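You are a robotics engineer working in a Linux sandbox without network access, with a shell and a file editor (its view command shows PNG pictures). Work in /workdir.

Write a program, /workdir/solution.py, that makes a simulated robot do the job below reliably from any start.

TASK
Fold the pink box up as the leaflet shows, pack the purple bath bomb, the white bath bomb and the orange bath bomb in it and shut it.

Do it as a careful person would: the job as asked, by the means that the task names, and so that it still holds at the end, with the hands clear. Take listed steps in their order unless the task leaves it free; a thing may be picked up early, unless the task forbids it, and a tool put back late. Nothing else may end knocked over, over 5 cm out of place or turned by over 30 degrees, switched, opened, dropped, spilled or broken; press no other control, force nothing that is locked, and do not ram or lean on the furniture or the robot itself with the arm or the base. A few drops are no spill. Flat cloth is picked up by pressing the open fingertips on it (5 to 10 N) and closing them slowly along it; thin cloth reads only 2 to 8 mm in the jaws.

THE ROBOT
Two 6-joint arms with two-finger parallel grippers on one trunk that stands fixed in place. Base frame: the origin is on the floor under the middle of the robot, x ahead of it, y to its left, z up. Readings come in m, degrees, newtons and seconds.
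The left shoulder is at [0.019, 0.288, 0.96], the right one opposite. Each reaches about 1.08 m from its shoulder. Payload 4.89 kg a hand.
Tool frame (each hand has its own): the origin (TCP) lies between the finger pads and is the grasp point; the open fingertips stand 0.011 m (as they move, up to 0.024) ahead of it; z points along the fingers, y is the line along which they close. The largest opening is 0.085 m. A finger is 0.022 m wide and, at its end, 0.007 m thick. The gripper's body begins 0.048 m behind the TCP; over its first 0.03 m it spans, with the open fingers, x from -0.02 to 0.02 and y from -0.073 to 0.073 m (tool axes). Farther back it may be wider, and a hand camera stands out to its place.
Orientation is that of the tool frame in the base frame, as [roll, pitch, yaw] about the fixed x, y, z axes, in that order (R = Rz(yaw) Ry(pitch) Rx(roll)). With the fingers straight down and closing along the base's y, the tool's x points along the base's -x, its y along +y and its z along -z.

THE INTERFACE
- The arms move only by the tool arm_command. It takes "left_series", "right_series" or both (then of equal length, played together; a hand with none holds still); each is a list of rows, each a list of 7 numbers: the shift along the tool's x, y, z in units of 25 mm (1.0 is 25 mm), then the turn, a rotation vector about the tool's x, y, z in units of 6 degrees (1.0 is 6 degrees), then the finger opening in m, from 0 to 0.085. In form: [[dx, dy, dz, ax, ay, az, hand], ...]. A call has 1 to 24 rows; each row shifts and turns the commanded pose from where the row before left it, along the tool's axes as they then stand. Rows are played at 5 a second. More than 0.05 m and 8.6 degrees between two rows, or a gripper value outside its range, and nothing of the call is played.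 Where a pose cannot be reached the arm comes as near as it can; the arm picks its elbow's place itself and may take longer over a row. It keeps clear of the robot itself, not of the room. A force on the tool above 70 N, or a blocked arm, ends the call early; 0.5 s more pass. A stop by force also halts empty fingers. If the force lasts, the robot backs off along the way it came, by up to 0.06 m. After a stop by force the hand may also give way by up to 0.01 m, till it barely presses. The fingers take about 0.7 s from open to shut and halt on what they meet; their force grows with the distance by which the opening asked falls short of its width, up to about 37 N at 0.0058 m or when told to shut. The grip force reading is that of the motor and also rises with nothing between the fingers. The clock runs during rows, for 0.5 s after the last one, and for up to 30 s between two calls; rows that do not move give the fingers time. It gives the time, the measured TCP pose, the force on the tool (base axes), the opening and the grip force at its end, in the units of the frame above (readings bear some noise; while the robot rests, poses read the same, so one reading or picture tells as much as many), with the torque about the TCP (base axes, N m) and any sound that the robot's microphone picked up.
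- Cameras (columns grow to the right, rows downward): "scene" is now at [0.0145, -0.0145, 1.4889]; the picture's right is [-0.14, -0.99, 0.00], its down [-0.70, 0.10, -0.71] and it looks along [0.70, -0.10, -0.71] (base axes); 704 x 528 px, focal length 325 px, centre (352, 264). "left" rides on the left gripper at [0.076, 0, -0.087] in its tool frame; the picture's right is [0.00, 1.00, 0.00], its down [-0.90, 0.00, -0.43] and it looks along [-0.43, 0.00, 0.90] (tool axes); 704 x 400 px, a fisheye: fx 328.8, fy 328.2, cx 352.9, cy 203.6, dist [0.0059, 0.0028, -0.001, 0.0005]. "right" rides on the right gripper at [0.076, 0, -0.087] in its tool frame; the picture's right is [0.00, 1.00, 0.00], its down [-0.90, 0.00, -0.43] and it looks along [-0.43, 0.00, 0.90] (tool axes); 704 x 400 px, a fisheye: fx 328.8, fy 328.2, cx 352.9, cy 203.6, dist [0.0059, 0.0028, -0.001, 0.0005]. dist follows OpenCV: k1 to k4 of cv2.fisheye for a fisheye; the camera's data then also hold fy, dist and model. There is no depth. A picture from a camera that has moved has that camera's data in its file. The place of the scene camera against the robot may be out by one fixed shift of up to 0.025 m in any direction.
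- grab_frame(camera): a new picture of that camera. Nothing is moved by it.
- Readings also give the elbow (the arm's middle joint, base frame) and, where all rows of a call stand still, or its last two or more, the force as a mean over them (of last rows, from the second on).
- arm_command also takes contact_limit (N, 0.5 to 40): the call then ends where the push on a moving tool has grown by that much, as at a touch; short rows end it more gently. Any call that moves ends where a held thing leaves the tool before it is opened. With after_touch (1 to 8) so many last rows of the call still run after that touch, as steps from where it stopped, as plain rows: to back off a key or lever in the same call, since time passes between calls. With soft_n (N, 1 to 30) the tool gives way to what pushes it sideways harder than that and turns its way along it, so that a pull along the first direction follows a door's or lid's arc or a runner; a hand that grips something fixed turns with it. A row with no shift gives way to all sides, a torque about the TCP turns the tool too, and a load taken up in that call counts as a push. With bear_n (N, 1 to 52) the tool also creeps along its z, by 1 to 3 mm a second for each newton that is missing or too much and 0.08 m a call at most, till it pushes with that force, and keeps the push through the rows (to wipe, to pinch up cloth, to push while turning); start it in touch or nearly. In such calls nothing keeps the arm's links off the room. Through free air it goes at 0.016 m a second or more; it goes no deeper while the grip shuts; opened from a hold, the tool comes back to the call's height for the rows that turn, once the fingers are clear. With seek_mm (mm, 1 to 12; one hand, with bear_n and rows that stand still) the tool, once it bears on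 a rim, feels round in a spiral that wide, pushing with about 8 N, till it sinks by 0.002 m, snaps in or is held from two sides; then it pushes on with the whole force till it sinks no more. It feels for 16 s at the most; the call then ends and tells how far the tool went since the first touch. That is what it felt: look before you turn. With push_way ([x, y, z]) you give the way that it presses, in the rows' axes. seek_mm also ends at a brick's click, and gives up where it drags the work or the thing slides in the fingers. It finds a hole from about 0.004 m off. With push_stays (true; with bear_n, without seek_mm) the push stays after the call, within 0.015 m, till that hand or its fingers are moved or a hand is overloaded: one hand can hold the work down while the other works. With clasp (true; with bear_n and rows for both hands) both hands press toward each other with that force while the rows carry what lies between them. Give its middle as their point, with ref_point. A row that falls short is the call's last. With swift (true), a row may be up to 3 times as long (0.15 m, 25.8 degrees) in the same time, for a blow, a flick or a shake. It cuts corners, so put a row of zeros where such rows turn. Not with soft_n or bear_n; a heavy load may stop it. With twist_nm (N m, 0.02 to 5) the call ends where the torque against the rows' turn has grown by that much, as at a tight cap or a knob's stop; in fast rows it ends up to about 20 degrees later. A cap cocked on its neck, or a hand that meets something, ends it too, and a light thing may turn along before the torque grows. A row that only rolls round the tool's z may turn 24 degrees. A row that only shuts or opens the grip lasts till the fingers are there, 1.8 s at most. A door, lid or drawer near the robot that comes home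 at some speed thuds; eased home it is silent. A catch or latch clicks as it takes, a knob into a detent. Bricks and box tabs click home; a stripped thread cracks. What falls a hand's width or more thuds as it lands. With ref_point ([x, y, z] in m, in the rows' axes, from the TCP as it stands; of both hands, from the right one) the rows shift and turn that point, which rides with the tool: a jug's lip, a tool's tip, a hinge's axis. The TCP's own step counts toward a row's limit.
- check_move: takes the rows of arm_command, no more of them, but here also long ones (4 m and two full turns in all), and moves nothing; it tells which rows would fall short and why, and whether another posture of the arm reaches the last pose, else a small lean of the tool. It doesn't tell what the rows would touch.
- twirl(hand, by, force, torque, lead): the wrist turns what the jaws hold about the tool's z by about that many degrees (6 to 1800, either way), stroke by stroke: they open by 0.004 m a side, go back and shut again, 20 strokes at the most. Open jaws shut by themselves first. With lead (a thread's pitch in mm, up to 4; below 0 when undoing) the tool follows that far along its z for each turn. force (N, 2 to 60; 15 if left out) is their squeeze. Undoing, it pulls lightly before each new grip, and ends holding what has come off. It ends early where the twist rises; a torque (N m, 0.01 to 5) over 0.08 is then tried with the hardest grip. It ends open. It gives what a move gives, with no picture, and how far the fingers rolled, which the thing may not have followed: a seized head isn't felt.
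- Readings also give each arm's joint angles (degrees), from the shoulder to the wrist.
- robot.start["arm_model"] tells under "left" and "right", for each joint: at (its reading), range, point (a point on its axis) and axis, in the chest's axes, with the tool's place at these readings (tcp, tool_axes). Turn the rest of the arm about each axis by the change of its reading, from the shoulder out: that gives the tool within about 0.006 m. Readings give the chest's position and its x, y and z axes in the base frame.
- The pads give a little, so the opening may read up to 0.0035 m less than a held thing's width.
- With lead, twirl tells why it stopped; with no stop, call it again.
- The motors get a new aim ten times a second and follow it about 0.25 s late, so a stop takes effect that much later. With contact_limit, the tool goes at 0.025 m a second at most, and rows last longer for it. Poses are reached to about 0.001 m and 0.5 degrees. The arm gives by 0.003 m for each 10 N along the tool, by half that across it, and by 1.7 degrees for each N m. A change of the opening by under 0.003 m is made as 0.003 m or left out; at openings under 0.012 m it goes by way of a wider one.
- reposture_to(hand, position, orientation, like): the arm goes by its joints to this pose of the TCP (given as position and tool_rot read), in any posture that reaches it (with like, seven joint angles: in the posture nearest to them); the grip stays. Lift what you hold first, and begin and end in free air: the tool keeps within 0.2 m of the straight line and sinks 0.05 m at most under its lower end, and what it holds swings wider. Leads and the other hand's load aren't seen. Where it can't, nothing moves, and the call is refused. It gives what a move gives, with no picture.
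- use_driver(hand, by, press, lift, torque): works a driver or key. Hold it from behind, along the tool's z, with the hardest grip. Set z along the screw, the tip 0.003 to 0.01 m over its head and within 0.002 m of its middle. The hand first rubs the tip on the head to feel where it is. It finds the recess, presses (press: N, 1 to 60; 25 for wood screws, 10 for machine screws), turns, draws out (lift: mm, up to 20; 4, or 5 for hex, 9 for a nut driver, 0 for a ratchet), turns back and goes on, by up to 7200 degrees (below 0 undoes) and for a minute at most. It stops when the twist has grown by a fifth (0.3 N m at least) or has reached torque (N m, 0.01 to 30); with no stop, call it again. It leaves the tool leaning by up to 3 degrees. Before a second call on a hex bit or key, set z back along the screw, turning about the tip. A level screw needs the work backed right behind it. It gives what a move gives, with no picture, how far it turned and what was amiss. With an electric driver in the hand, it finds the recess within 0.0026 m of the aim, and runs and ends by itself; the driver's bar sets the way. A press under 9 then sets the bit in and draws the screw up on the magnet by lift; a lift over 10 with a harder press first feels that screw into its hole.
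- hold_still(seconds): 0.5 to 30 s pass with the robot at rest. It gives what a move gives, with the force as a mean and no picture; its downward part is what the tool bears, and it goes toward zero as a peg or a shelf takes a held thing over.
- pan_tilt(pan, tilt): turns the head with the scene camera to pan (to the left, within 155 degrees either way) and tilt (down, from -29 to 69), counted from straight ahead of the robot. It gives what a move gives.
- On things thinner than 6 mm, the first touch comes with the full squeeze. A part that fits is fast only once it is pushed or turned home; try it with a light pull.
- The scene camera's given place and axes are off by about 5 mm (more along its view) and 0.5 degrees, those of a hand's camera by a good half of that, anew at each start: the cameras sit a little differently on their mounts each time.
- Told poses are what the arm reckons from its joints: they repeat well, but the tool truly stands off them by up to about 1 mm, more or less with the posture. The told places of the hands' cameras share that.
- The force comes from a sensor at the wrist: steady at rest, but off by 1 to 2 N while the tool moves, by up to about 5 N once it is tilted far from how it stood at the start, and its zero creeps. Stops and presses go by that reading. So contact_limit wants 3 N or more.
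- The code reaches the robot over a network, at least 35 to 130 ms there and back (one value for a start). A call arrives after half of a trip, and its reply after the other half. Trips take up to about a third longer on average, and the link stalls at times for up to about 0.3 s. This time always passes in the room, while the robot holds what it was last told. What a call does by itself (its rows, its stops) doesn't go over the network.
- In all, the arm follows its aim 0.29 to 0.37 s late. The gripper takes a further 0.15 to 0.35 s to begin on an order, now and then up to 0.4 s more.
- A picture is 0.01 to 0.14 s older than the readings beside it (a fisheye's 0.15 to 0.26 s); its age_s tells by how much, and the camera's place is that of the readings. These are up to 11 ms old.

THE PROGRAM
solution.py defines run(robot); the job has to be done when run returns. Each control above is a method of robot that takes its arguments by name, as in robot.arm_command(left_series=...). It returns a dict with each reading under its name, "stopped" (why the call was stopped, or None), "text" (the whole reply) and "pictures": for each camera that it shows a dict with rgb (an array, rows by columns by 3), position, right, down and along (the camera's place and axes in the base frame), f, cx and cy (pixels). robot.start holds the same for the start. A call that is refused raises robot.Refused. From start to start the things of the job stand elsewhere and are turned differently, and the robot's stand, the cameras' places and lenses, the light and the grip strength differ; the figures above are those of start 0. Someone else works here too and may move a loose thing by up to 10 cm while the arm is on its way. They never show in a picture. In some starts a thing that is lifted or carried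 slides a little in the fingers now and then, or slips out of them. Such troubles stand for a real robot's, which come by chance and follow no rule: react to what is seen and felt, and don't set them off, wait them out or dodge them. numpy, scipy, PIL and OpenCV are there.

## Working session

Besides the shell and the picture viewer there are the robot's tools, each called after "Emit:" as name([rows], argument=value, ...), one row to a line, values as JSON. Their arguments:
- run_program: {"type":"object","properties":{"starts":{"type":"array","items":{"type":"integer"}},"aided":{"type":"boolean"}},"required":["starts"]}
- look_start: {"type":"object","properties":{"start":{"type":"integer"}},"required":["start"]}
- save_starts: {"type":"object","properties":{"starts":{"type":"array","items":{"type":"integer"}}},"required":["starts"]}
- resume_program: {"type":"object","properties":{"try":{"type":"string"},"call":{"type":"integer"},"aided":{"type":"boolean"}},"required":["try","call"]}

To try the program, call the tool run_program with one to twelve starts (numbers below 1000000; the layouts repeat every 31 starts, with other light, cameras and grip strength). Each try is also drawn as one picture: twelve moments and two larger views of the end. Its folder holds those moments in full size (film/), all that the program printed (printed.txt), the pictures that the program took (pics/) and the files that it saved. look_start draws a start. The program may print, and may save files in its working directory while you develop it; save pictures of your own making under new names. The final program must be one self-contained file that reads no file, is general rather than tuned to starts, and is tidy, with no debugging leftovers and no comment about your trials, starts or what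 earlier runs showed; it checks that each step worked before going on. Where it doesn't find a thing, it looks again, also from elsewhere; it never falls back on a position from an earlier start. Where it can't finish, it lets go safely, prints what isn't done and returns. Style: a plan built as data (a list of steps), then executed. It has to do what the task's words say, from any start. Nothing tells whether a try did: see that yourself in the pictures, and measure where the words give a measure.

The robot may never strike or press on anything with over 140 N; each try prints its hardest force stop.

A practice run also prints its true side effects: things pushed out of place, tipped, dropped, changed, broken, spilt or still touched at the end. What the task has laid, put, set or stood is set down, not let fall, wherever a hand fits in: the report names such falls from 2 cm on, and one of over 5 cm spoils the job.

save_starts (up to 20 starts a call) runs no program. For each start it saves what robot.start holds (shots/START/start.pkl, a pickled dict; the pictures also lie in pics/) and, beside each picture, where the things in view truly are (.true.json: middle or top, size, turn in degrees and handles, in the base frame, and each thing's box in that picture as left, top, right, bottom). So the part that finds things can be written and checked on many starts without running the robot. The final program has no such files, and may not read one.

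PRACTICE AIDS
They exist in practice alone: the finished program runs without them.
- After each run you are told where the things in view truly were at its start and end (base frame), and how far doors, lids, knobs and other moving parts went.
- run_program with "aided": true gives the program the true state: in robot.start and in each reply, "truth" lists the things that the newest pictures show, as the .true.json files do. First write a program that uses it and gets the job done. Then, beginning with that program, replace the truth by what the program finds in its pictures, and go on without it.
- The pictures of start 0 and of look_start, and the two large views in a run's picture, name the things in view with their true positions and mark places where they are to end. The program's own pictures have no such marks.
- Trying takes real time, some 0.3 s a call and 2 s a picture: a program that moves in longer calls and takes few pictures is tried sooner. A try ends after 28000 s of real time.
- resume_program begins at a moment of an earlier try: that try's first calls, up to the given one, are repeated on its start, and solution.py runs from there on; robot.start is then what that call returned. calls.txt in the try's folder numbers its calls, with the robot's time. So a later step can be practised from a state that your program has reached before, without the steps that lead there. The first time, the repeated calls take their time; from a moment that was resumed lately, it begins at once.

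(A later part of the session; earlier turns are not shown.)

```bash
cd /workdir; cat src/a_core.py src/b_box.py src/c_picture.py
```

```text
"""Fold the pink box, pack the three bath bombs in it and shut it.

Lengths are metres and angles degrees. The box frame has its origin on the table under the middle
of the box's floor, y toward the lid and x toward the far side. A "way" is a tuple
(middle of the fingertips, orientation of the tool, opening of the fingers).
"""
import re
from collections import namedtuple
from copy import copy

import cv2
import numpy as np
from scipy import ndimage
from scipy.spatial.transform import Rotation

X, Y, Z = np.eye(3)
HANDS = ("left", "right")
SIDE = {"left": 1, "right": -1}
OTHER = {"left": "right", "right": "left"}


class Trouble(Exception):
    """A step met something that it did not expect."""


class Retry(Trouble):
    """A step ran through, but its check shows that it has to be done again."""


def sind(angle):
    return np.sin(np.radians(angle))


def cosd(angle):
    return np.cos(np.radians(angle))


def unit(vector):
    return vector / np.linalg.norm(vector, axis=-1, keepdims=True)


def rot(axis, angle):
    return Rotation.from_rotvec(np.asarray(axis, float) * np.radians(angle)).as_matrix()


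def heading(angle):
    return np.array([cosd(angle), sind(angle), 0.0])


def bearing(vector):
    return float(np.degrees(np.arctan2(vector[1], vector[0])))


def wrap(angle, period=360.0):
    return (angle + period / 2) % period - period / 2


class Frame:
    """A place on the table: an origin and a turn about the vertical."""

    def __init__(self, x, y, z, yaw):
        self.origin, self.yaw, self.axes = np.array([x, y, z], float), float(yaw), rot(Z, yaw)

    def point(self, local):
        return self.origin + np.asarray(local, float) @ self.axes.T

    def local(self, point):
        return (np.asarray(point, float) - self.origin) @ self.axes

    def way(self, way):
        return self.point(way[0]), self.axes @ way[1], way[2]

    def toward(self, other, share):
        origin = self.origin + share * (other.origin - self.origin)
        return Frame(*origin, self.yaw + share * wrap(other.yaw - self.yaw))

    def distance(self, other):
        """About how far the corners of the box lie apart in the two places."""
        turn = np.radians(abs(wrap(other.yaw - self.yaw)))
        return float(np.linalg.norm(other.origin - self.origin) + 0.12 * turn)


# ------------------------------------------------------------------------------------ the arms

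OPEN = 0.085
FINGER_HALF_WIDTH, FINGER_END = 0.011, 0.007
GIVE = 0.00045                      # how far an arm gives for each newton
SHOULDER = {hand: np.array([0.06, 0.42 * SIDE[hand], 0.96]) for hand in HANDS}
ARM_LENGTH, ARM_OFFSET, WRIST_LINK, TOOL_LENGTH = 0.817, 0.134, 0.1, 0.242
DOWN = np.diag([-1.0, 1.0, -1.0])   # fingers down, closing along y, camera toward the robot
ACROSS = {hand: rot(Z, -90 * SIDE[hand]) @ DOWN for hand in HANDS}   # closing along x


def finger_reach(gap):
    """How far the fingertips stand ahead of the TCP."""
    return np.sqrt(0.0575 ** 2 - (0.037 - (OPEN - gap) / 2) ** 2) - 0.033


def tip_corners(tool):
    """The corners of the shut fingertips, from their middle."""
    return np.array([[i * FINGER_HALF_WIDTH, j * FINGER_END, 0] for i in (-1, 1) for j in (-1, 1)]) @ tool.T


def wrist_state(hand, tip, tool, gap):
    """The reach that the arm has to spare at these ways, and the angle of its last joint."""
    along = tool[..., 2]
    wrist = tip - along * (finger_reach(np.asarray(gap)) + TOOL_LENGTH)[..., None] - SHOULDER[hand]
    span = np.maximum(np.hypot(wrist[..., 0], wrist[..., 1]), ARM_OFFSET)
    swing = np.arctan2(wrist[..., 1], wrist[..., 0]) + SIDE[hand] * np.arcsin(ARM_OFFSET / span)
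    out = np.stack([np.cos(swing), np.sin(swing), 0 * swing], -1)
    link = unit(-along[..., 2:] * out + (along * out).sum(-1, keepdims=True) * Z)
    stretch = np.hypot(np.sqrt(span ** 2 - ARM_OFFSET ** 2) - WRIST_LINK * (link * out).sum(-1),
                       wrist[..., 2] - WRIST_LINK * link[..., 2])
    roll = np.arctan2((link * tool[..., 1]).sum(-1), -(link * tool[..., 0]).sum(-1))
    return ARM_LENGTH - stretch, np.degrees(roll)


class Arms:
    """Moves the hands along ways given in the base frame."""

    def __init__(self, robot):
        self.robot, self.last, self.sounds = robot, robot.start, ""
        self.aim = {hand: (*self.tcp(hand), min(OPEN, self.gap(hand))) for hand in HANDS}

    def tcp(self, hand):
        turn = Rotation.from_euler("xyz", self.last[hand + "_tool_rot"], degrees=True)
        return np.array(self.last[hand + "_position"]), turn.as_matrix()

    def gap(self, hand):
        return float(self.last[hand + "_finger_gap"])

    def force(self, hand):
        return np.array(self.last[hand + "_contact_force"])

    def tip(self, hand):
        place, tool = self.tcp(hand)
        return place + tool[:, 2] * finger_reach(np.clip(self.gap(hand), 0, OPEN))

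    def way(self, hand):
        """The way that the hand was last sent to."""
        place, tool, gap = self.aim[hand]
        return place + tool[:, 2] * finger_reach(gap), tool, gap

    def sync(self, hand):
        self.aim[hand] = (*self.tcp(hand), self.aim[hand][2])

    def rows(self, hand, ways, step):
        """The rows that lead along these ways, each with the way that it reaches."""
        place, tool, _ = self.aim[hand]
        rows = []
        for tip, goal_tool, gap in ways:
            goal = tip - goal_tool[:, 2] * finger_reach(gap)
            turn = Rotation.from_matrix(tool.T @ goal_tool).as_rotvec(degrees=True)
            count = max(1, int(np.ceil(max(np.linalg.norm(goal - place) / step, np.linalg.norm(turn) / 8))))
            part = Rotation.from_rotvec(turn / count, degrees=True).as_matrix()
            for point in np.linspace(place, goal, count + 1)[1:]:
                row = [float(value) for value in (*tool.T @ (point - place) / 0.025, *turn / count / 6, gap)]
                place, tool = point, tool @ part
                rows.append((row, (place + tool[:, 2] * finger_reach(gap), tool, gap)))
            place, tool = goal, goal_tool
            self.aim[hand] = (place, tool, gap)
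        return rows

    def play(self, ways, step=0.04, **options):
        """Plays the ways of one or both hands. Tells whether a touch ended the move."""
        rows = {hand: self.rows(hand, ways[hand], step) for hand in ways}
        count = max(len(series) for series in rows.values())
        for series in rows.values():
            series += [([0.0] * 6 + series[-1][0][6:], series[-1][1])] * (count - len(series))
        for first in range(0, count, 24):
            call = {hand + "_series": [row for row, _ in rows[hand][first:first + 24]] for hand in rows}
            self.last = self.robot.arm_command(**call, **options)
            text, stopped = self.last["text"], self.last["stopped"]
            self.sounds += "".join(line for line in text.splitlines() if line.startswith("heard"))
            if stopped or "out of reach" in text:
                row = re.search(r"row (\d+)", text)
                done = min(first + (int(row[1]) if row else 1), count)
                rest = {hand: [way for _, way in rows[hand][min(done, count - 1):]] for hand in rows}
                holds = {hand: [self.way(hand)] for hand in HANDS if hand not in rows}
                for hand in rows:
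                    self.aim[hand] = (*self.tcp(hand), rows[hand][done - 1][0][6])
                for hand in HANDS if stopped else ():   # a stop ends the push of both hands
                    self.sync(hand)
                if stopped and "left the tool" in stopped:   # a finger that was pushed aside came free
                    if holds:
                        self.play(holds, 0.01)
                    return self.play(rest, step, **options)
                if stopped and "contact_limit" in options and "changed by" in stopped:
                    return True
                raise Trouble(stopped or "a pose is out of reach")
        return False

    def move(self, hand, ways, step=0.04, **options):
        return self.play({hand: ways}, step, **options)

    def shift(self, hand, by, step=0.04, **options):
        tip, tool, gap = self.way(hand)
        return self.move(hand, [(tip + by, tool, gap)], step, **options)

    def route(self, hand, way, height):
        """Ways that lead to `way` over `height`, with the last joint kept off its ends."""
        tip, tool, gap = self.way(hand)
        start, end = (point + Z * max(0.0, height - point[2]) for point in (tip, way[0]))
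        ways = [(start, tool, gap)] if start[2] > tip[2] + 0.005 else []
        if abs(wrist_state(hand, start, tool, gap)[1] - wrist_state(hand, end, *way[1:])[1]) > 140:
            middle = (start + end) / 2
            out = (middle - SHOULDER[hand]) * (X + Y)
            middle = middle - unit(out) * max(0.0, np.linalg.norm(out) - 0.8)
            ways.append((middle, rot(Z, bearing(out)) @ DOWN, way[2]))
        return ways + [(end, *way[1:]), way]

    def travel(self, ways, height):
        """Takes one or both hands through free air to these ways."""
        self.play({hand: self.route(hand, way, height) for hand, way in ways.items()}, 0.045)
        for hand in ways:
            self.sync(hand)

    def wait(self, seconds):
        self.last = self.robot.hold_still(seconds=seconds)


# ------------------------------------------------------------------------------------- the box

CARD = 0.0028
WALL_TOP = 0.057
Panel = namedtuple("Panel", "parent hinge out length outline")


def mirrored(half):
    """An outline from its half with x > 0."""
    return half + [(-x, y) for x, y in reversed(half)]


def cut_panels():
    """The panels of the blank as it lies flat. Each outline begins and ends at its hinge."""
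    shapes = {
        "floor": (None, (0, 0), Y, 0, mirrored([(0.0815, -0.0865), (0.0815, 0.0866)])),
        "front wall": ("floor", (0, -0.0865), -Y, 0.0509, mirrored([(0.0825, -0.0865), (0.0825, -0.1374)])),
        "wall top": ("front wall", (0, -0.1374), -Y, 0.0069, mirrored([(0.0825, -0.1374), (0.079, -0.1443)])),
        "inner wall": ("wall top", (0, -0.1443), -Y, 0.0472, mirrored(
            [(0.079, -0.1443), (0.075, -0.1915), (0.061, -0.1915), (0.061, -0.1945), (0.029, -0.1945),
             (0.029, -0.1915)])),
        "back wall": ("floor", (0, 0.0866), Y, 0.0511, mirrored([(0.0815, 0.0866), (0.0815, 0.1377)])),
        "lid": ("back wall", (0, 0.1377), Y, 0.1631, mirrored([(0.077, 0.1377), (0.077, 0.3008)])),
        "flap": ("lid", (0, 0.3008), Y, 0.042, mirrored([(0.0715, 0.3008), (0.061, 0.343)])),
    }
    wing = [(0.0068, 0), (0.008, 0.007), (0.011, 0.0135), (0.015, 0.0185), (0.024, 0.0265), (0.038, 0.0355),
            (0.052, 0.0418), (0.138, 0.0418), (0.1555, 0)]
    ear = [(0.084, 0.083), (0.084, 0.1415), (0.121, 0.1415), (0.1305, 0.121), (0.1305, 0.083)]
    side = [(0.0815, -0.0835), (0.1327, -0.0835), (0.1327, 0.0835), (0.0815, 0.0835)]
    for where, sx in (("near", -1), ("far", 1)):
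        shapes[f"{where} side"] = ("floor", (sx * 0.0815, 0), sx * X, 0.0512, [(sx * x, y) for x, y in side])
        shapes[f"{where} wing"] = ("lid", (sx * 0.077, 0), sx * X, 0.042,
                                   [(sx * (0.077 + depth), 0.1377 + along) for along, depth in wing])
        for end, sy in (("back", 1), ("front", -1)):
            shapes[f"{where} {end} ear"] = (f"{where} side", (0, sy * 0.083), sy * Y, 0.058,
                                            [(sx * x, sy * y) for x, y in ear])
    return {name: Panel(parent, np.array([*hinge, 0.0]), out, length, np.array(outline))
            for name, (parent, hinge, out, length, outline) in shapes.items()}


PANELS = cut_panels()


def panel_poses(angles):
    """For each panel, the turn and the shift that take it from the flat blank to its folded place."""
    poses = {"floor": (np.eye(3), np.zeros(3))}
    for name, panel in PANELS.items():
        if panel.parent:
            turn, pivot = rot(np.cross(panel.out, Z), angles[name]), panel.hinge + Z * CARD / 2
            axes, origin = poses[panel.parent]
            poses[name] = (axes @ turn, origin + axes @ (pivot - turn @ pivot))
    return poses


# ------------------------------------------------------------------------------------ pictures

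def arm_spheres(model, reading, hand):
    """Rows of (x, y, z, radius) that together cover an arm and its fingers."""
    turn, shift, joints = np.eye(3), np.array(reading["chest position"], float), []
    for at, now, axis, point in zip(model["at"], reading[hand + "_joint angles"], model["axis"], model["point"]):
        joints.append(shift + turn @ point)
        step = rot(axis, now - at)
        shift, turn = shift + turn @ (point - step @ point), turn @ step
    along = unit(shift + turn @ model["tcp"] - joints[6])
    links = [(joints[1], joints[3] + joints[1] - joints[0], 0.075), (joints[3], joints[4], 0.06),
             (joints[4], joints[5], 0.062), (joints[5], joints[6] - along * 0.1, 0.055),
             (joints[6] - along * 0.11, joints[6] + along * 0.02, 0.052)]
    tool = Rotation.from_euler("xyz", reading[hand + "_tool_rot"], degrees=True).as_matrix()
    gap = np.clip(reading[hand + "_finger_gap"], 0, OPEN)
    parts = [((0.04, 0, -0.1), (0.085, 0, -0.095), 0.025), ((0, -0.055, -0.06), (0, 0.055, -0.06), 0.022)]
    for side in (-1, 1):
        pad = np.array([0, side * (gap / 2 + 0.003), finger_reach(gap) - 0.002])
        knuckle = pad + (0, side * 0.012, -0.047)
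        parts += [(pad, pad - Z * 0.04, 0.013), (knuckle, (0, side * 0.05, -0.06), 0.02)]
    links += [(*(reading[hand + "_position"] + np.array([a, b]) @ tool.T), radius) for a, b, radius in parts]
    return np.array([(*(a + share * (b - a)), radius) for a, b, radius in links for share in np.linspace(0, 1, 12)])


def disk(size):
    return cv2.getStructuringElement(cv2.MORPH_ELLIPSE, (size, size))


def opened(mask, size):
    return cv2.morphologyEx(mask.astype(np.uint8), cv2.MORPH_OPEN, disk(size)) > 0


def grown(mask, size):
    return cv2.dilate(mask.astype(np.uint8), disk(size)) > 0


def largest(mask):
    labels, count = ndimage.label(mask)
    return labels == 1 + np.argmax(np.bincount(labels.ravel())[1:]) if count else mask


class Picture:
    """One frame of a camera. `offset` is how it differs from its told data: a shift, a turn and a zoom."""

    def __init__(self, camera, data, offset, spheres):
        self.camera, self.data, self.offset = camera, data, offset
        self.size = data["rgb"].shape[1::-1]
        self.middle = np.array([data["cx"], data["cy"]]) - 0.5
        self.focal = np.array([data["f"], data.get("fy", data["f"])])
        self.tilts = np.linspace(0, np.radians(110 if "dist" in data else 75), 800)
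        self.radii = np.tan(self.tilts)
        if "dist" in data:
            self.radii = self.tilts * np.polyval([*data["dist"][::-1], 1], self.tilts ** 2)
        self.open_view = self.clear_of(spheres)
        self.read_colours()

    def pose(self, offset=None):
        offset = self.offset if offset is None else offset
< truncated lines 334-397 >
...    card = opened((self.red > 0.2) & (np.abs(self.blue) < 0.45 * self.red) & (excess > 0.07), 3)
        full = cv2.dilate(cv2.GaussianBlur(excess, (0, 0), 0.8) * card, disk(7))
        self.pink = np.clip((excess / np.maximum(full, 0.05) - 0.15) / 0.7, 0, 1) * (full > 0)
        black = opened((self.light < 0.36) & (excess < 0.07) & (self.blue < 0.3), 5)
        self.open_view &= ~grown(black, 7)   # deep shadows, and what the spheres miss of the grippers


# ----------------------------------------------------------------------------- seeing the box

def rim(panel):
    """A panel's outline in short pieces, and which of these are cut across the flutes and so look grey."""
    corners = panel.outline.copy()
    corners[[0, -1]] -= panel.out[:2] * 0.001 * bool(panel.parent)
    pieces = [np.linspace(a, b, 1 + int(np.linalg.norm(b - a) / 0.012), endpoint=False)
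              for a, b in zip(corners, np.roll(corners, -1, 0))]
    points = np.vstack(pieces)
    middles = (points + np.roll(points, -1, 0)) / 2
    cut = np.abs(middles - points) @ (-1, 1) > 0
    for other in PANELS.values():
        if other.parent and (other is panel or PANELS[other.parent] is panel):
            ends = other.outline[[0, -1]]
            cut &= ~((middles > ends.min(0) - 0.0012) & (middles < ends.max(0) + 0.0012)).all(1)
    return np.column_stack([points, 0 * points[:, 0]]), cut


RIMS = {name: rim(panel) for name, panel in PANELS.items()}
SLOTS = np.array([[(sx * x, y, CARD) for x, y in ((0.027, -0.0775), (0.063, -0.0775), (0.063, -0.082), (0.027, -0.082))]
                  for sx in (-1, 1)])


def cut_edges(poses, eye):
    """The pieces of cut edge that can be seen from `eye`, as quadrangles."""
    quads, owners = [], []
    for name, (axes, origin) in poses.items():
        points, cut = RIMS[name]
        start, end = points[cut], np.roll(points, -1, 0)[cut]
        outward = np.cross(end - start, Z) * np.sign(np.cross(points, np.roll(points, -1, 0))[:, 2].sum())
        facing = (outward * ((eye - origin) @ axes - start)).sum(1) > 0
        quad = np.stack([start, end, end + Z * CARD, start + Z * CARD], 1)[facing] @ axes.T + origin
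        quads.append(quad[quad[:, :, 2].mean(1) > 0.006])
        owners += [name] * len(quads[-1])
    quads, owners = np.concatenate(quads), np.array(owners, str)
    shown = np.ones(len(quads), bool)
    for name, (axes, origin) in poses.items():
        start, end = (quads.mean(1) - origin) @ axes - Z * CARD / 2, (eye - origin) @ axes - Z * CARD / 2
        share = start[:, 2:] / (start[:, 2:] - end[2])
        through = (start + share * (end - start))[:, :2]
        outline = PANELS[name].outline
        inside = ((through > outline.min(0)) & (through < outline.max(0))).all(1)
        shown &= ~(inside & (share[:, 0] > 0) & (share[:, 0] < 1) & (owners != name))
    return quads[shown]


def frame_of(state):
    return Frame(*(state[key] for key in PLACE))


PLACE = ("x", "y", "z", "yaw")


def mount(camera):
    """The keys of a camera's offset in a state."""
    return [(camera, index) for index in range(7)]


def draw_box(picture, state, level):
    """The pinkness that the picture should show in this state, `level` times smaller."""
    box, poses = frame_of(state), panel_poses(state)
    offset = np.array([state[key] for key in mount(picture.camera)])
    eye = box.local(picture.pose(offset)[0])
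    size = np.array(picture.size) // level
    canvas = np.zeros(2 * size[::-1], np.uint8)

    def paint(polygons, value):
        pixels = (picture.project(box.point(polygons), offset) + 0.5) * 2 / level - 0.5
        cv2.fillPoly(canvas, np.round(pixels * 16).astype(np.int32), value, shift=4)

    for name, (axes, origin) in poses.items():
        face = Z * CARD * (((eye - origin) @ axes)[2] > CARD / 2)
        paint(((RIMS[name][0] + face) @ axes.T + origin)[None], 255)
    if level <= 2:
        edges = cut_edges(poses, eye)
        if state["front wall"] < 10 and state["near side"] < 10:
            edges = np.concatenate([edges, SLOTS])
        if len(edges):
            paint(edges, 0)
    return cv2.resize(canvas, tuple(size), interpolation=cv2.INTER_AREA).astype(np.float32) / 255


def shrunk(image, level):
    return cv2.resize(image.astype(np.float32), None, fx=1 / level, fy=1 / level, interpolation=cv2.INTER_AREA)


def mismatch(picture, state, level):
    """What is drawn less what is seen, where the view is open."""
    difference = draw_box(picture, state, level) - shrunk(picture.pink, level)
    return cv2.GaussianBlur(difference * shrunk(picture.open_view, level), (0, 0), 1.0)


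def misfit(picture, state):
    """The share of the drawn box that the picture plainly contradicts; 1 if little of it is in view."""
    drawn = (draw_box(picture, state, 2) > 0.5) & (shrunk(picture.open_view, 2) > 0.5)
    wrong = opened(np.abs(mismatch(picture, state, 2)) > 0.55, 3) & grown(drawn, 15)
    return wrong.sum() / drawn.sum() if drawn.sum() > 300 else 1.0


def probe(key, picture, state):
    """The change of this key of the state that moves the drawing by about a pixel."""
    angle = 1 / picture.focal[0]
    length = angle * np.linalg.norm(picture.pose()[0] - frame_of(state).origin)
    if key in PANELS or key == "yaw":
        return np.degrees(length / (0.05 if key in PANELS else 0.2))
    return length if key in PLACE or key[1] < 3 else np.degrees(angle) if key[1] < 6 else 2 * angle


def fit(pictures, state, spreads, levels, prior=None):
    """The state that best explains the pictures. `spreads` names what may change, and about how far."""
    state, keys, spread = dict(state), list(spreads), np.array(list(spreads.values()))
    prior = np.array([(prior or state)[key] for key in keys])
    for level in levels:
        normal = np.diag(spread ** -2.0)
        pull = normal @ (prior - [state[key] for key in keys])
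        for picture in pictures:
            error = mismatch(picture, state, level)
            slopes = np.zeros((len(keys) + 1, *error.shape), np.float32)
            for index, key in enumerate(keys):
                if isinstance(key, str) or key[0] == picture.camera:
                    step = 0.7 * level * probe(key, picture, state)
                    ahead, behind = (mismatch(picture, {**state, key: state[key] + s}, level) for s in (step, -step))
                    slopes[index] = (ahead - behind) / (2 * step)
            drawn = cv2.GaussianBlur(draw_box(picture, state, level), (0, 0), 1.0)
            slopes[-1] = np.hypot(*np.gradient(drawn)) * shrunk(picture.open_view, level)
            trust = 0.5 / (1 + cv2.blur(error ** 2, (5, 5)) / (0.03 * level)) ** 2
            used = np.abs(slopes).max(0) > 0
            rows = slopes[:, used].astype(float)
            both, push = rows * trust[used] @ rows.T, -rows * trust[used] @ error[used]
            thickness = both[:-1, -1] / (both[-1, -1] + 1.0)   # edges may look a little fat or thin
            normal += both[:-1, :-1] - np.outer(thickness, both[-1, :-1])
            pull += push[:-1] - thickness * push[-1]
        for key, change in zip(keys, np.linalg.solve(normal, pull)):
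            state[key] += change
    return state


def best_shape(picture, state, shapes):
    """The state with the one of these sets of panel angles that explains the picture best."""
    return min(({**state, **shape} for shape in shapes), key=lambda guess: (mismatch(picture, guess, 2) ** 2).sum())


def swing(name, most):
    """The shapes in which one panel stands anywhere up to this angle."""
    return [{name: float(angle)} for angle in range(0, most, 3)]


def find_blank(picture, state):
    """The state of a flat blank that the picture shows whole, from the size and the axis of its pink patch."""
    patch = largest(~opened(~opened(picture.pink > 0.5, 3), 3))
    if patch.sum() < 1000:
        return None
    outline = max(cv2.findContours(patch.astype(np.uint8), cv2.RETR_EXTERNAL, cv2.CHAIN_APPROX_NONE)[0], key=len)
    eye = picture.pose()[0]
    seen = cv2.moments((picture.on_level(outline[:, 0].astype(float), eye[2] - 1) - eye)[:, :2].astype(np.float32))
    drop = np.sqrt(sum(cv2.contourArea(panel.outline.astype(np.float32)) for panel in PANELS.values()) / seen["m00"])
    middle = eye + drop * np.array([seen["m10"] / seen["m00"], seen["m01"] / seen["m00"], -1])
    axis = np.degrees(np.arctan2(2 * seen["mu11"], seen["mu20"] - seen["mu02"])) / 2
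    found = []
    for toward_lid in (axis, axis + 180):
        guess = dict(zip(PLACE, (*middle - 0.066 * heading(toward_lid), wrap(toward_lid - 90))))
        found.append(fit([picture], {**state, **guess}, dict(x=0.1, y=0.1, z=0.1, yaw=20), (4, 4, 2, 2, 2, 1, 1)))
    best = min(found, key=lambda guess: misfit(picture, guess))
    return best if misfit(picture, best) < 0.04 else None


# ---------------------------------------------------------------------- seeing the bath bombs

BOMB_HEIGHT, WHITE_RADIUS = 0.0215, 0.0245
Bomb = namedtuple("Bomb", "middle outline whole")


def level_grid(middle, span, cell):
    steps = np.arange(-span, span, cell)
    return middle + steps[:, None, None] * X + steps[None, :, None] * Y


def coloured(picture, colour):
    if colour == "purple":
        return (picture.blue > 0.17) & (picture.red > 0.04) & (picture.blue > picture.red) & (picture.light > 0.13)
    return (picture.blue < -0.25) & (picture.red > 0.2) & (picture.light > 0.13)


def see_bomb(picture, colour, near, span, allowed=None):
    """The bath bomb that stands within `span` of the point `near`, on that point's level; None if none shows."""
    cell = 0.001 if span < 0.2 else 0.002
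    grid = level_grid(near, span, cell)
    top = grid + Z * BOMB_HEIGHT
    known = picture.sample(picture.open_view, top) > 0.99
    allowed = known if allowed is None else known & allowed(grid)
    if colour == "white":
        upper, lower = (np.log(picture.sample(picture.rgb.min(-1), level) + 0.1) for level in (top, grid))
        pale = np.where(known, cv2.GaussianBlur((upper + np.minimum(upper, lower)) / 2, (0, 0), 0.0015 / cell), np.nan)
        rises = []
        for angle in range(0, 360, 15):
            inner, outer = (np.roll(pale, -np.round(heading(angle)[:2] * radius / cell).astype(int), (0, 1))
                            for radius in (WHITE_RADIUS - 0.004, WHITE_RADIUS + 0.005))
            rises.append(np.nan_to_num(np.clip(inner - outer, -0.1, 0.25)))
        tinted = np.hypot(*(cv2.blur(picture.sample(hue, top), (int(0.03 / cell),) * 2)
                            for hue in (picture.red - 0.04, picture.blue + 0.05))) > 0.14
        score = np.sort(rises, 0)[2:18].mean(0) * (allowed & ~tinted)
        if score.max() < 0.06:
            return None
        patch = np.linalg.norm(grid - grid.reshape(-1, 3)[np.argmax(score)], axis=-1) < WHITE_RADIUS
    else:
        shows = coloured(picture, colour)
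        patch = ndimage.binary_fill_holes(np.minimum(picture.sample(shows, top), picture.sample(shows, grid)) > 0.5)
        patch = largest(opened(patch & allowed, 3))
        if patch.sum() * cell ** 2 < 0.0005:
            return None
    outline = max(cv2.findContours(patch.astype(np.uint8), cv2.RETR_EXTERNAL, cv2.CHAIN_APPROX_NONE)[0], key=len)
    whole = known[grown(patch, 5)].all() and not (patch[[0, -1]].any() or patch[:, [0, -1]].any())
    return Bomb(grid[patch].mean(0), grid[outline[:, 0, 1], outline[:, 0, 0]], whole)


# --------------------------------------------------------------------------- seeing the table

class Table:
    """The table's top round the blank: its front edge, its two ends and the large things that stand on it."""

    CELL = 0.004

    def __init__(self, picture, box):
        things = largest(picture.pink > 0.3) | coloured(picture, "purple") | coloured(picture, "orange")
        shown = picture.open_view & ~grown(opened(things, 3), 7)

        def slopes(frame, inward, along):
            """The slopes of the colours across and along a grid in this frame, and where they are known."""
            grid = frame.point(np.arange(*inward, self.CELL)[:, None, None] * X
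                               + np.arange(*along, self.CELL)[None, :, None] * Y)
            known = ~grown(picture.sample(shown, grid) < 0.99, 5)
            return *np.gradient(np.log(picture.sample(picture.rgb, grid) + 0.05), axis=(0, 1)), known, grid

        def front(angle):
            """How much of a straight edge there is at each step from the blank toward the robot."""
            across, _, known, _ = slopes(Frame(*box.origin, angle + 180), (0.02, 0.38), (-0.42, 0.42))
            steps = np.minimum(np.linalg.norm(across, axis=-1), 0.06) * known
            return steps.sum(1) / np.maximum(known.sum(1), 70)

        angle = max(np.arange(-80, 81, 2.0), key=lambda angle: front(angle).max())
        angle = max(angle + np.arange(-2, 2.1, 0.25), key=lambda angle: (np.diff(front(angle)) ** 2).sum())
        depth = 0.02 + np.argmax(front(angle) > 0.55 * front(angle).max()) * self.CELL
        self.frame = Frame(*box.origin - depth * heading(angle), angle)
        self.ends = []
        for sign in (-1, 1):
            across, along, known, _ = (part[:, ::sign] for part in
                                       slopes(self.frame, (-0.024, 0.26), sorted((0.25 * sign, 0.95 * sign))))
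            steps = np.linalg.norm(cv2.blur(along, (1, 5)), axis=-1)
            line = (np.minimum(steps - cv2.erode(steps, np.ones((1, 7))), 0.04) / 0.04 * known)[10:].mean(0)
            edge = np.minimum(np.linalg.norm(cv2.blur(across, (3, 1))[:8], axis=-1) / 0.07, 1).mean(0) * known[:8].all(0)
            stops = np.convolve(edge, np.repeat([-1, 0, 1], [20, 3, 20]) / 20, "same")
            score = (line + stops)[20:-20]
            self.ends.append(sign * (0.25 + self.CELL * (20 + np.argmax(score > 0.7 * score.max()))))
        across, along, known, grid = slopes(self.frame, (0.0, 0.7), (-0.9, 0.9))
        busy = (np.hypot(across, along).max(-1) > 0.07) & known & (self.inside(grid) > 0.02)
        labels, _ = ndimage.label(opened(~opened(~busy, 7), 3))
        large = (labels > 0) & (np.bincount(labels.ravel())[labels] * self.CELL ** 2 > 0.008)
        large[-1] = True
        self.room_map = ndimage.distance_transform_edt(~large) * self.CELL

    def inside(self, points):
        """How far these points lie inside the edges."""
        local = self.frame.local(points)
        return np.minimum(local[..., 0], np.minimum(local[..., 1] - self.ends[0], self.ends[1] - local[..., 1]))

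    def room(self, points):
        """How far these points lie from the large things."""
        cells = np.round((self.frame.local(points)[..., :2] + (0, 0.9)) / self.CELL).astype(int)
        cells = np.clip(cells, 0, np.array(self.room_map.shape) - 1)
        return self.room_map[cells[..., 0], cells[..., 1]]

    def holds(self, points):
        """Whether a loose thing could stand at these points."""
        return (self.inside(points) > 0) & (self.room(points) > 0.01)
```

```bash
cd /workdir; sed -n 55,130p src/c_picture.py; cat src/d_strokes.py
```

```text
        self.open_view = self.clear_of(spheres)
        self.read_colours()

    def pose(self, offset=None):
        offset = self.offset if offset is None else offset
        axes = np.column_stack([self.data[key] for key in ("right", "down", "along")])
        return self.data["position"] + axes @ offset[:3], axes @ rot(offset[3:6], 1)

    def project(self, points, offset=None):
        offset = self.offset if offset is None else offset
        place, axes = self.pose(offset)
        seen = (points - place) @ axes
        aside = np.hypot(seen[..., 0], seen[..., 1]) + 1e-9
        radius = np.interp(np.arctan2(aside, seen[..., 2]), self.tilts, self.radii)
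        return self.middle + self.focal * (1 + offset[6]) * seen[..., :2] * (radius / aside)[..., None]

    def rays(self, pixels):
        flat = (pixels - self.middle) / self.focal / (1 + self.offset[6])
        radius = np.linalg.norm(flat, axis=-1, keepdims=True) + 1e-9
        tilt = np.interp(radius, self.radii, self.tilts)
        return np.concatenate([flat / radius * np.sin(tilt), np.cos(tilt)], -1) @ self.pose()[1].T

    def on_level(self, pixels, height):
        """Where the rays of these pixels meet the level plane at this height."""
        place, rays = self.pose()[0], self.rays(pixels)
        return place + rays * ((height - place[2]) / np.minimum(rays[..., 2:], -0.05))

    def sample(self, image, points):
        """The image's values where a grid of points shows in it; 0 outside it."""
        pixels = self.project(points).astype(np.float32)
        return cv2.remap(image.astype(np.float32), pixels[..., 0], pixels[..., 1], cv2.INTER_LINEAR)

    def clear_of(self, spheres):
        """The pixels that none of these spheres hides."""
        width, height = self.size
        rays = self.rays(np.mgrid[:height:4, :width:4][::-1].transpose(1, 2, 0) + 1.5)
        to_sphere = spheres[:, :3] - self.pose()[0]
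        graze = np.sqrt(np.maximum((to_sphere ** 2).sum(1) - spheres[:, 3] ** 2, 0))
        hidden = (rays @ to_sphere.T > np.where(graze > 0.04, graze, np.inf)).any(-1)
        hidden |= rays @ self.pose()[1][:, 2] < cosd(61)   # the rim of a fisheye's picture
        return cv2.resize(hidden.astype(np.uint8), self.size, interpolation=cv2.INTER_NEAREST) == 0

    def without(self, spheres):
        """The same picture, less what these spheres hide."""
        rest = copy(self)
        if len(spheres):
            rest.open_view = self.open_view & self.clear_of(np.array(spheres))
        return rest

    def read_colours(self):
        """Balances the picture on the grey of the table and tells how pink each pixel is, from 0 to 1."""
        rgb = cv2.GaussianBlur(self.data["rgb"].astype(np.float32), (0, 0), 0.6) + 3
        red, blue = (np.log(rgb[..., k] / rgb[..., 1]) for k in (0, 2))
        lit = (rgb.max(-1) > 45) & (rgb.max(-1) < 245) & self.open_view
        bins = np.arange(-0.8, 0.81, 0.02)
        counts = ndimage.gaussian_filter(np.histogram2d(red[lit], blue[lit], [bins, bins])[0], 1.5)
        hues = bins[:-1] + 0.01
        likely = np.exp(-(hues[:, None] ** 2 + hues ** 2) / 0.06)
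        with_card = np.roll(counts, (-19, -2), (0, 1)) + 0.01 * counts.max()
        grey_red, grey_blue = hues[list(np.unravel_index(np.argmax(counts * with_card * likely), counts.shape))]
        table = lit & (np.hypot(red - grey_red, blue - grey_blue) < 0.07)
        card = largest(opened(lit & (np.hypot(red - grey_red - 0.38, blue - grey_blue) < 0.12), 5))
        beside = table & grown(card, 41)
        table = beside if beside.sum() > 1000 else table
        self.rgb = rgb / (np.median(rgb[table], 0) if table.any() else 120)
        self.red, self.blue = (np.log(self.rgb[..., k] / self.rgb[..., 1]) for k in (0, 2))
        self.light = self.rgb.mean(-1)
        excess = self.rgb[..., 0] - self.rgb[..., 1:].max(-1)
        card = opened((self.red > 0.2) & (np.abs(self.blue) < 0.45 * self.red) & (excess > 0.07), 3)
        full = cv2.dilate(cv2.GaussianBlur(excess, (0, 0), 0.8) * card, disk(7))
        self.pink = np.clip((excess / np.maximum(full, 0.05) - 0.15) / 0.7, 0, 1) * (full > 0)
        black = opened((self.light < 0.36) & (excess < 0.07) & (self.blue < 0.3), 5)
        self.open_view &= ~grown(black, 7)   # deep shadows, and what the spheres miss of the grippers


# ----------------------------------------------------------------------------- seeing the box

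# ------------------------------------------------------- strokes: ways given in the box frame

CLEAR = 0.09                        # a height that clears the walls and the bath bombs


def leaning(angle, tool):
    """The tool with its body leant toward the front of the box (below 0: toward the lid)."""
    return rot(X, angle) @ tool


def on_corner(point, tool, toward):
    """The way that puts the lower edge of the shut fingertips that faces `toward` at this point."""
    corners = tip_corners(tool)
    along = np.cross(Z, toward)
    lowest = corners[corners[:, 2] < corners[:, 2].min() + 1e-4].mean(0)
    return point - toward * (corners @ toward).max() - Z * lowest[2] - along * (lowest @ along), tool, 0.0


def resting(point, tool):
    """The way in which the shut fingertips just rest on this point's height."""
    return np.asarray(point, float) - Z * tip_corners(tool)[:, 2].min(), tool, 0.0


Hold = namedtuple("Hold", "hand way force view")   # view: the y that the other hand looks at meanwhile
HOLD_FLOOR = Hold("right", resting((0, 0, CARD), leaning(40, DOWN)), 45, 0.09)
HOLD_INNER_WALL = Hold("right", resting((0, -0.176, CARD), leaning(35, DOWN)), 40, 0.0)
HOLD_TRAY = Hold("left", resting((0, 0.02, CARD), leaning(-35, DOWN)), 45, -0.11)
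HOLD_LID = Hold("right", resting((0, 0.19, CARD), leaning(30, DOWN)), 45, 0.22)
HOLD_WALL = Hold("right", (np.array([0, -0.0936, 0.052]), leaning(15, ACROSS["right"]), 0.0), 30, 0.16)


class Crease(namedtuple("Crease", "hand hold hinge out length tool push lift shorten")):
    """A panel that lies flat is prised up by the friction of a fingertip pushed on its free edge."""

    def at(self, out, up):
        return on_corner(np.array([*self.hinge, up]) + self.out * out, self.tool, -self.out)

    def prise(self, radius, depth):
        angles = np.arange(5, self.lift + 1, 5)
        radii = radius - self.shorten * np.minimum(angles / 20, 1)
        return [self.at(r * cosd(a), r * sind(a) - depth) for a, r in zip(angles, radii)]

    def back_off(self):
        radius, angle = self.length + 0.008, self.lift - 10
        return [self.at(radius * cosd(angle), radius * sind(angle)), self.at(radius, radius * sind(angle) - 0.01)]

    def behind(self, angle):
        """The fingertip on the outer face of the panel while that stands at this angle."""
        radius = self.length - 0.009
        lift = np.interp(angle, [60, 100], [0, CARD / 2])
        return self.at(radius * cosd(angle) + lift * sind(angle), 0.001 + radius * sind(angle) - lift * cosd(angle))

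    def bend(self, peak):
        return [self.at(self.length + 0.006, 0.008)] + [self.behind(a) for a in [*np.arange(15, peak, 7.5), peak]]

    def unbend(self, peak):
        last, out = (90, 0.025) if peak > 125 else (40, 0.05)
        ways = [self.behind(angle) for angle in np.linspace(peak, last, 6)[1:]]
        return ways + [self.at(out, self.length - 0.005), self.at(out + 0.005, CLEAR)]

    def key_ways(self):
        return [self.at(self.length + 0.008, up) for up in (0.0, CLEAR)] + [self.behind(150)]


SIDE_TOOL, WING_TOOL = leaning(-18, ACROSS["left"]), leaning(-15, ACROSS["left"])
CREASES = {
    "near side": Crease("left", HOLD_FLOOR, (-0.0815, 0.02), -X, 0.0512, SIDE_TOOL, 16, 70, 0.003),
    "far side": Crease("left", HOLD_FLOOR, (0.0815, 0.02), X, 0.0512, SIDE_TOOL, 17, 70, 0.005),
    "inner wall": Crease("right", HOLD_TRAY, (0, -0.1374), -Y, 0.054, DOWN, 12, 60, 0.005),
    "near wing": Crease("left", HOLD_LID, (-0.077, 0.235), -X, 0.042, WING_TOOL, 13, 70, 0.004),
    "far wing": Crease("left", HOLD_LID, (0.077, 0.235), X, 0.042, WING_TOOL, 14, 70, 0.005),
    "flap": Crease("left", HOLD_LID, (0, 0.3008), Y, 0.042, DOWN, 12, 70, 0.003),
    "lid": Crease("left", HOLD_WALL, (0, 0.1377), Y, 0.1645, ACROSS["left"], 10, 40, 0.001),
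}


def ear_stroke(name, gap):
    """One finger sweeps the ear round the corner; then the jaws pinch it toward its side, down to `gap`."""
    sx, sy = (1 if "far" in name else -1), (1 if "back" in name else -1)
    tool = rot(Y, -6 - 6 * sx) @ WING_TOOL

    def finger(x, beyond, z, opening):
        return np.array([sx * (x + opening / 2), sy * (0.083 + beyond), z]), tool, opening

    def sweep(angle):
        x = 0.0925 + 0.0015 * cosd(angle) - 0.042 * sind(angle)
        beyond = 0.011 + 0.042 * cosd(angle) + 0.0015 * sind(angle)
        z = np.interp(angle, [-30, 15], [0.013, 0.019])   # rising, so that the ear's foot clears the flat wall
        return finger(x, beyond, z, float(np.interp(angle, [-45, 45], [0.012, 0.06])))

    def pinch(opening):
        return finger(0.084 - opening, -0.02, 0.022, opening)

    hover = [finger(0.14, 0.035, CLEAR, 0.012)]
    round_ = [finger(0.14, 0.035, 0.013, 0.012)] + [sweep(angle) for angle in range(-45, 91, 15)]
    round_ += [finger(0.052, 0.003, 0.019, opening) for opening in (0.045, 0.045, 0.034, 0.034, 0.034)]
    round_ += [finger(0.052, -0.02, 0.022, 0.034)]
    squeeze = [pinch(opening) for opening in np.linspace(0.030, gap, 4)] + [pinch(gap)] * 20
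    leave = [pinch(opening) for opening in np.linspace(gap, 0.034, 4)]
    leave += [finger(0.05, 0, 0.022, 0.034), finger(0.05, 0.025, 0.027, 0.034), finger(0.055, 0.035, CLEAR, 0.034)]
    return hover, round_, squeeze, leave


def front_finger(y, z, lean, edge=1):
    """The right hand's shut fingertips with their rear edge (below 0: their front edge) at y, z."""
    back = edge * FINGER_HALF_WIDTH
    return np.array([0, y - back * cosd(lean), z - back * sind(lean)]), leaning(lean, ACROSS["right"]), 0.0


def front_jaws(y, z, turn=12, tilt=30, gap=0.07, lean=-2):
    """One fingertip's front corner at y, z on the inner wall; by default the other one is over the wall top."""
    tool = leaning(lean, rot(Y, -tilt) @ rot(Z, -turn) @ ACROSS["right"])
    return np.array([0, y, z]) - tool @ (FINGER_HALF_WIDTH, gap / 2, 0), tool, gap


def front_stroke():
    """From under the prised inner wall: raise the front wall and tip the inner wall over into the box."""
    under = [front_finger(-0.205, 0.06, 20), front_finger(-0.195, 0.01, 20), front_finger(-0.177, 0.01, 20)]
    up = [front_finger(-0.0865 - radius * cosd(angle), radius * sind(angle), 20) for angle, radius in
          ((15, 0.086), (30, 0.083), (45, 0.083), (60, 0.084), (75, 0.085), (90, 0.085), (100, 0.085))]
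    over = [front_finger(-0.083 - 0.037 * cosd(angle) - CARD / 2 * sind(angle),
                         WALL_TOP + 0.037 * sind(angle) - CARD / 2 * cosd(angle),
                         float(np.interp(angle, [135, 165, 180], [20, 10, 0])), np.sign(180 - angle))
            for angle in range(135, 226, 15)]
    spread = [front_jaws(-0.058, 0.032, *share * np.array([12, 30, 0.07, -2])) for share in np.linspace(0, 1, 9)]
    return under, up + over + spread


def front_stroke_again():
    """As front_stroke, for a front wall that has sprung half open: the jaws go astride it."""
    astride = [front_jaws(y, z, 90, 0, gap, lean) for y, z, gap, lean in
               ((-0.09, 0.1, 0.06, 40), (-0.09, 0.069, 0.06, 40), (-0.079, 0.06, 0.045, 40), (-0.064, 0.053, 0.04, 20),
                (-0.05, 0.042, 0.036, 0), (-0.055, 0.033, 0.033, 0), (-0.058, 0.03, 0.033, 0))]
    spread = [front_jaws(-0.06, 0.03, turn, tilt, gap, 0) for turn, tilt, gap in
              ((84, 4, 0.04), (78, 8, 0.05), (72, 13, 0.06), (66, 18, 0.07), (60, 24, 0.08), (45, 30, 0.08))]
    return astride[:2], astride[2:] + spread + [front_jaws(-0.06, 0.03)]


def front_press(deeper):
    """Push the inner wall upright against the ears, and only then press the wall top down."""
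    push = [front_jaws(-0.083 - deeper, 0.023)] * 2
    push += [front_jaws(y - deeper, z) for y, z in np.linspace((-0.084, 0.021), (-0.088, 0.011), 6)]
    return push + [front_jaws(-0.088 - deeper, -0.005 - 1.5 * deeper)] * 3


def on_lid(wall, lid, along, lean, slant=0.0, gap=0.0):
    """The left hand with one fingertip on the lid's outer face, 31 mm in from the near edge.

    wall and lid are the angles of the back wall and the lid, and `along` counts from the lid's hinge.
    The other fingertip lies `gap` away, round the near edge by `slant`.
    """
    up = np.array([0, cosd(wall + lid), sind(wall + lid)])
    normal = np.cross(up, X)
    hinge = np.array([0, 0.0866 + 0.0511 * cosd(wall), CARD / 2 + 0.0511 * sind(wall)])
    touch = hinge + up * along + normal * CARD / 2 - X * 0.0474
    closing, inward = X * cosd(slant) + normal * sind(slant), X * sind(slant) - normal * cosd(slant)
    pointing, across = inward * cosd(lean) - up * sind(lean), up * cosd(lean) + inward * sind(lean)
    tool = np.column_stack([np.cross(closing, pointing), closing, pointing])
    return touch - closing * gap / 2 - across * FINGER_HALF_WIDTH, tool, gap


def on_wing(wall, lid, along, lean, wing):
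    """As on_lid, with the other fingertip holding the near wing at this angle."""
    across = 0.0296 + 0.033 * cosd(wing) + CARD / 2 * sind(wing)
    down = CARD / 2 + 0.033 * sind(wing) - CARD / 2 * cosd(wing)
    return on_lid(wall, lid, along, lean, np.degrees(np.arctan2(down, across)), float(np.hypot(across, down)))


def lid_stroke():
    """From under the prised lid: raise it, hold the near wing in and lead both wings into the box."""
    tool = leaning(-25, ACROSS["left"])
    under = [(np.array([-0.0474, y, z]), tool, 0.0) for y, z in ((0.325, 0.04), (0.325, 0.0085), (0.29, 0.0085))]
    up = [on_lid(wall, lid, along, 135 - wall - lid) for wall, lid, along in
          ((5, 12, 0.125), (15, 16, 0.118), (30, 20, 0.12), (45, 25, 0.123), (60, 30, 0.126), (72, 33, 0.13),
           (76, 33, 0.13))]
    up += [on_lid(76, 33, 0.13, 26, gap=gap) for gap in (0.01, 0.02, 0.03, 0.04, 0.05, 0.06, 0.063, 0.063, 0.063)]
    tuck = [on_wing(*pose) for pose in
            ((76, 33, 0.13, 26, 40), (76, 33, 0.13, 26, 55), (77, 33, 0.13, 25, 70), (78, 33, 0.131, 24, 85),
             (79, 33, 0.132, 23, 100), (80, 33, 0.132, 22, 108)) for _ in range(2)]
    enter = [on_wing(*pose, 108) for pose in ((84, 34, 0.134, 17), (86, 42, 0.135, 7), (88, 50, 0.135, 0),
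                                              (88, 62, 0.135, 0))]
    free = [on_wing(88, 62, 0.135, 0, wing) for wing in (85, 85, 60, 60)]
    free += [on_lid(88, 64, 0.135, 0, -8, gap) for gap in (0.06, 0.055, 0.04, 0.03, 0.02, 0.01, 0.0, 0.0)]
    return under, up, tuck, enter, free + [on_lid(88, 73, 0.135, 0)]
```

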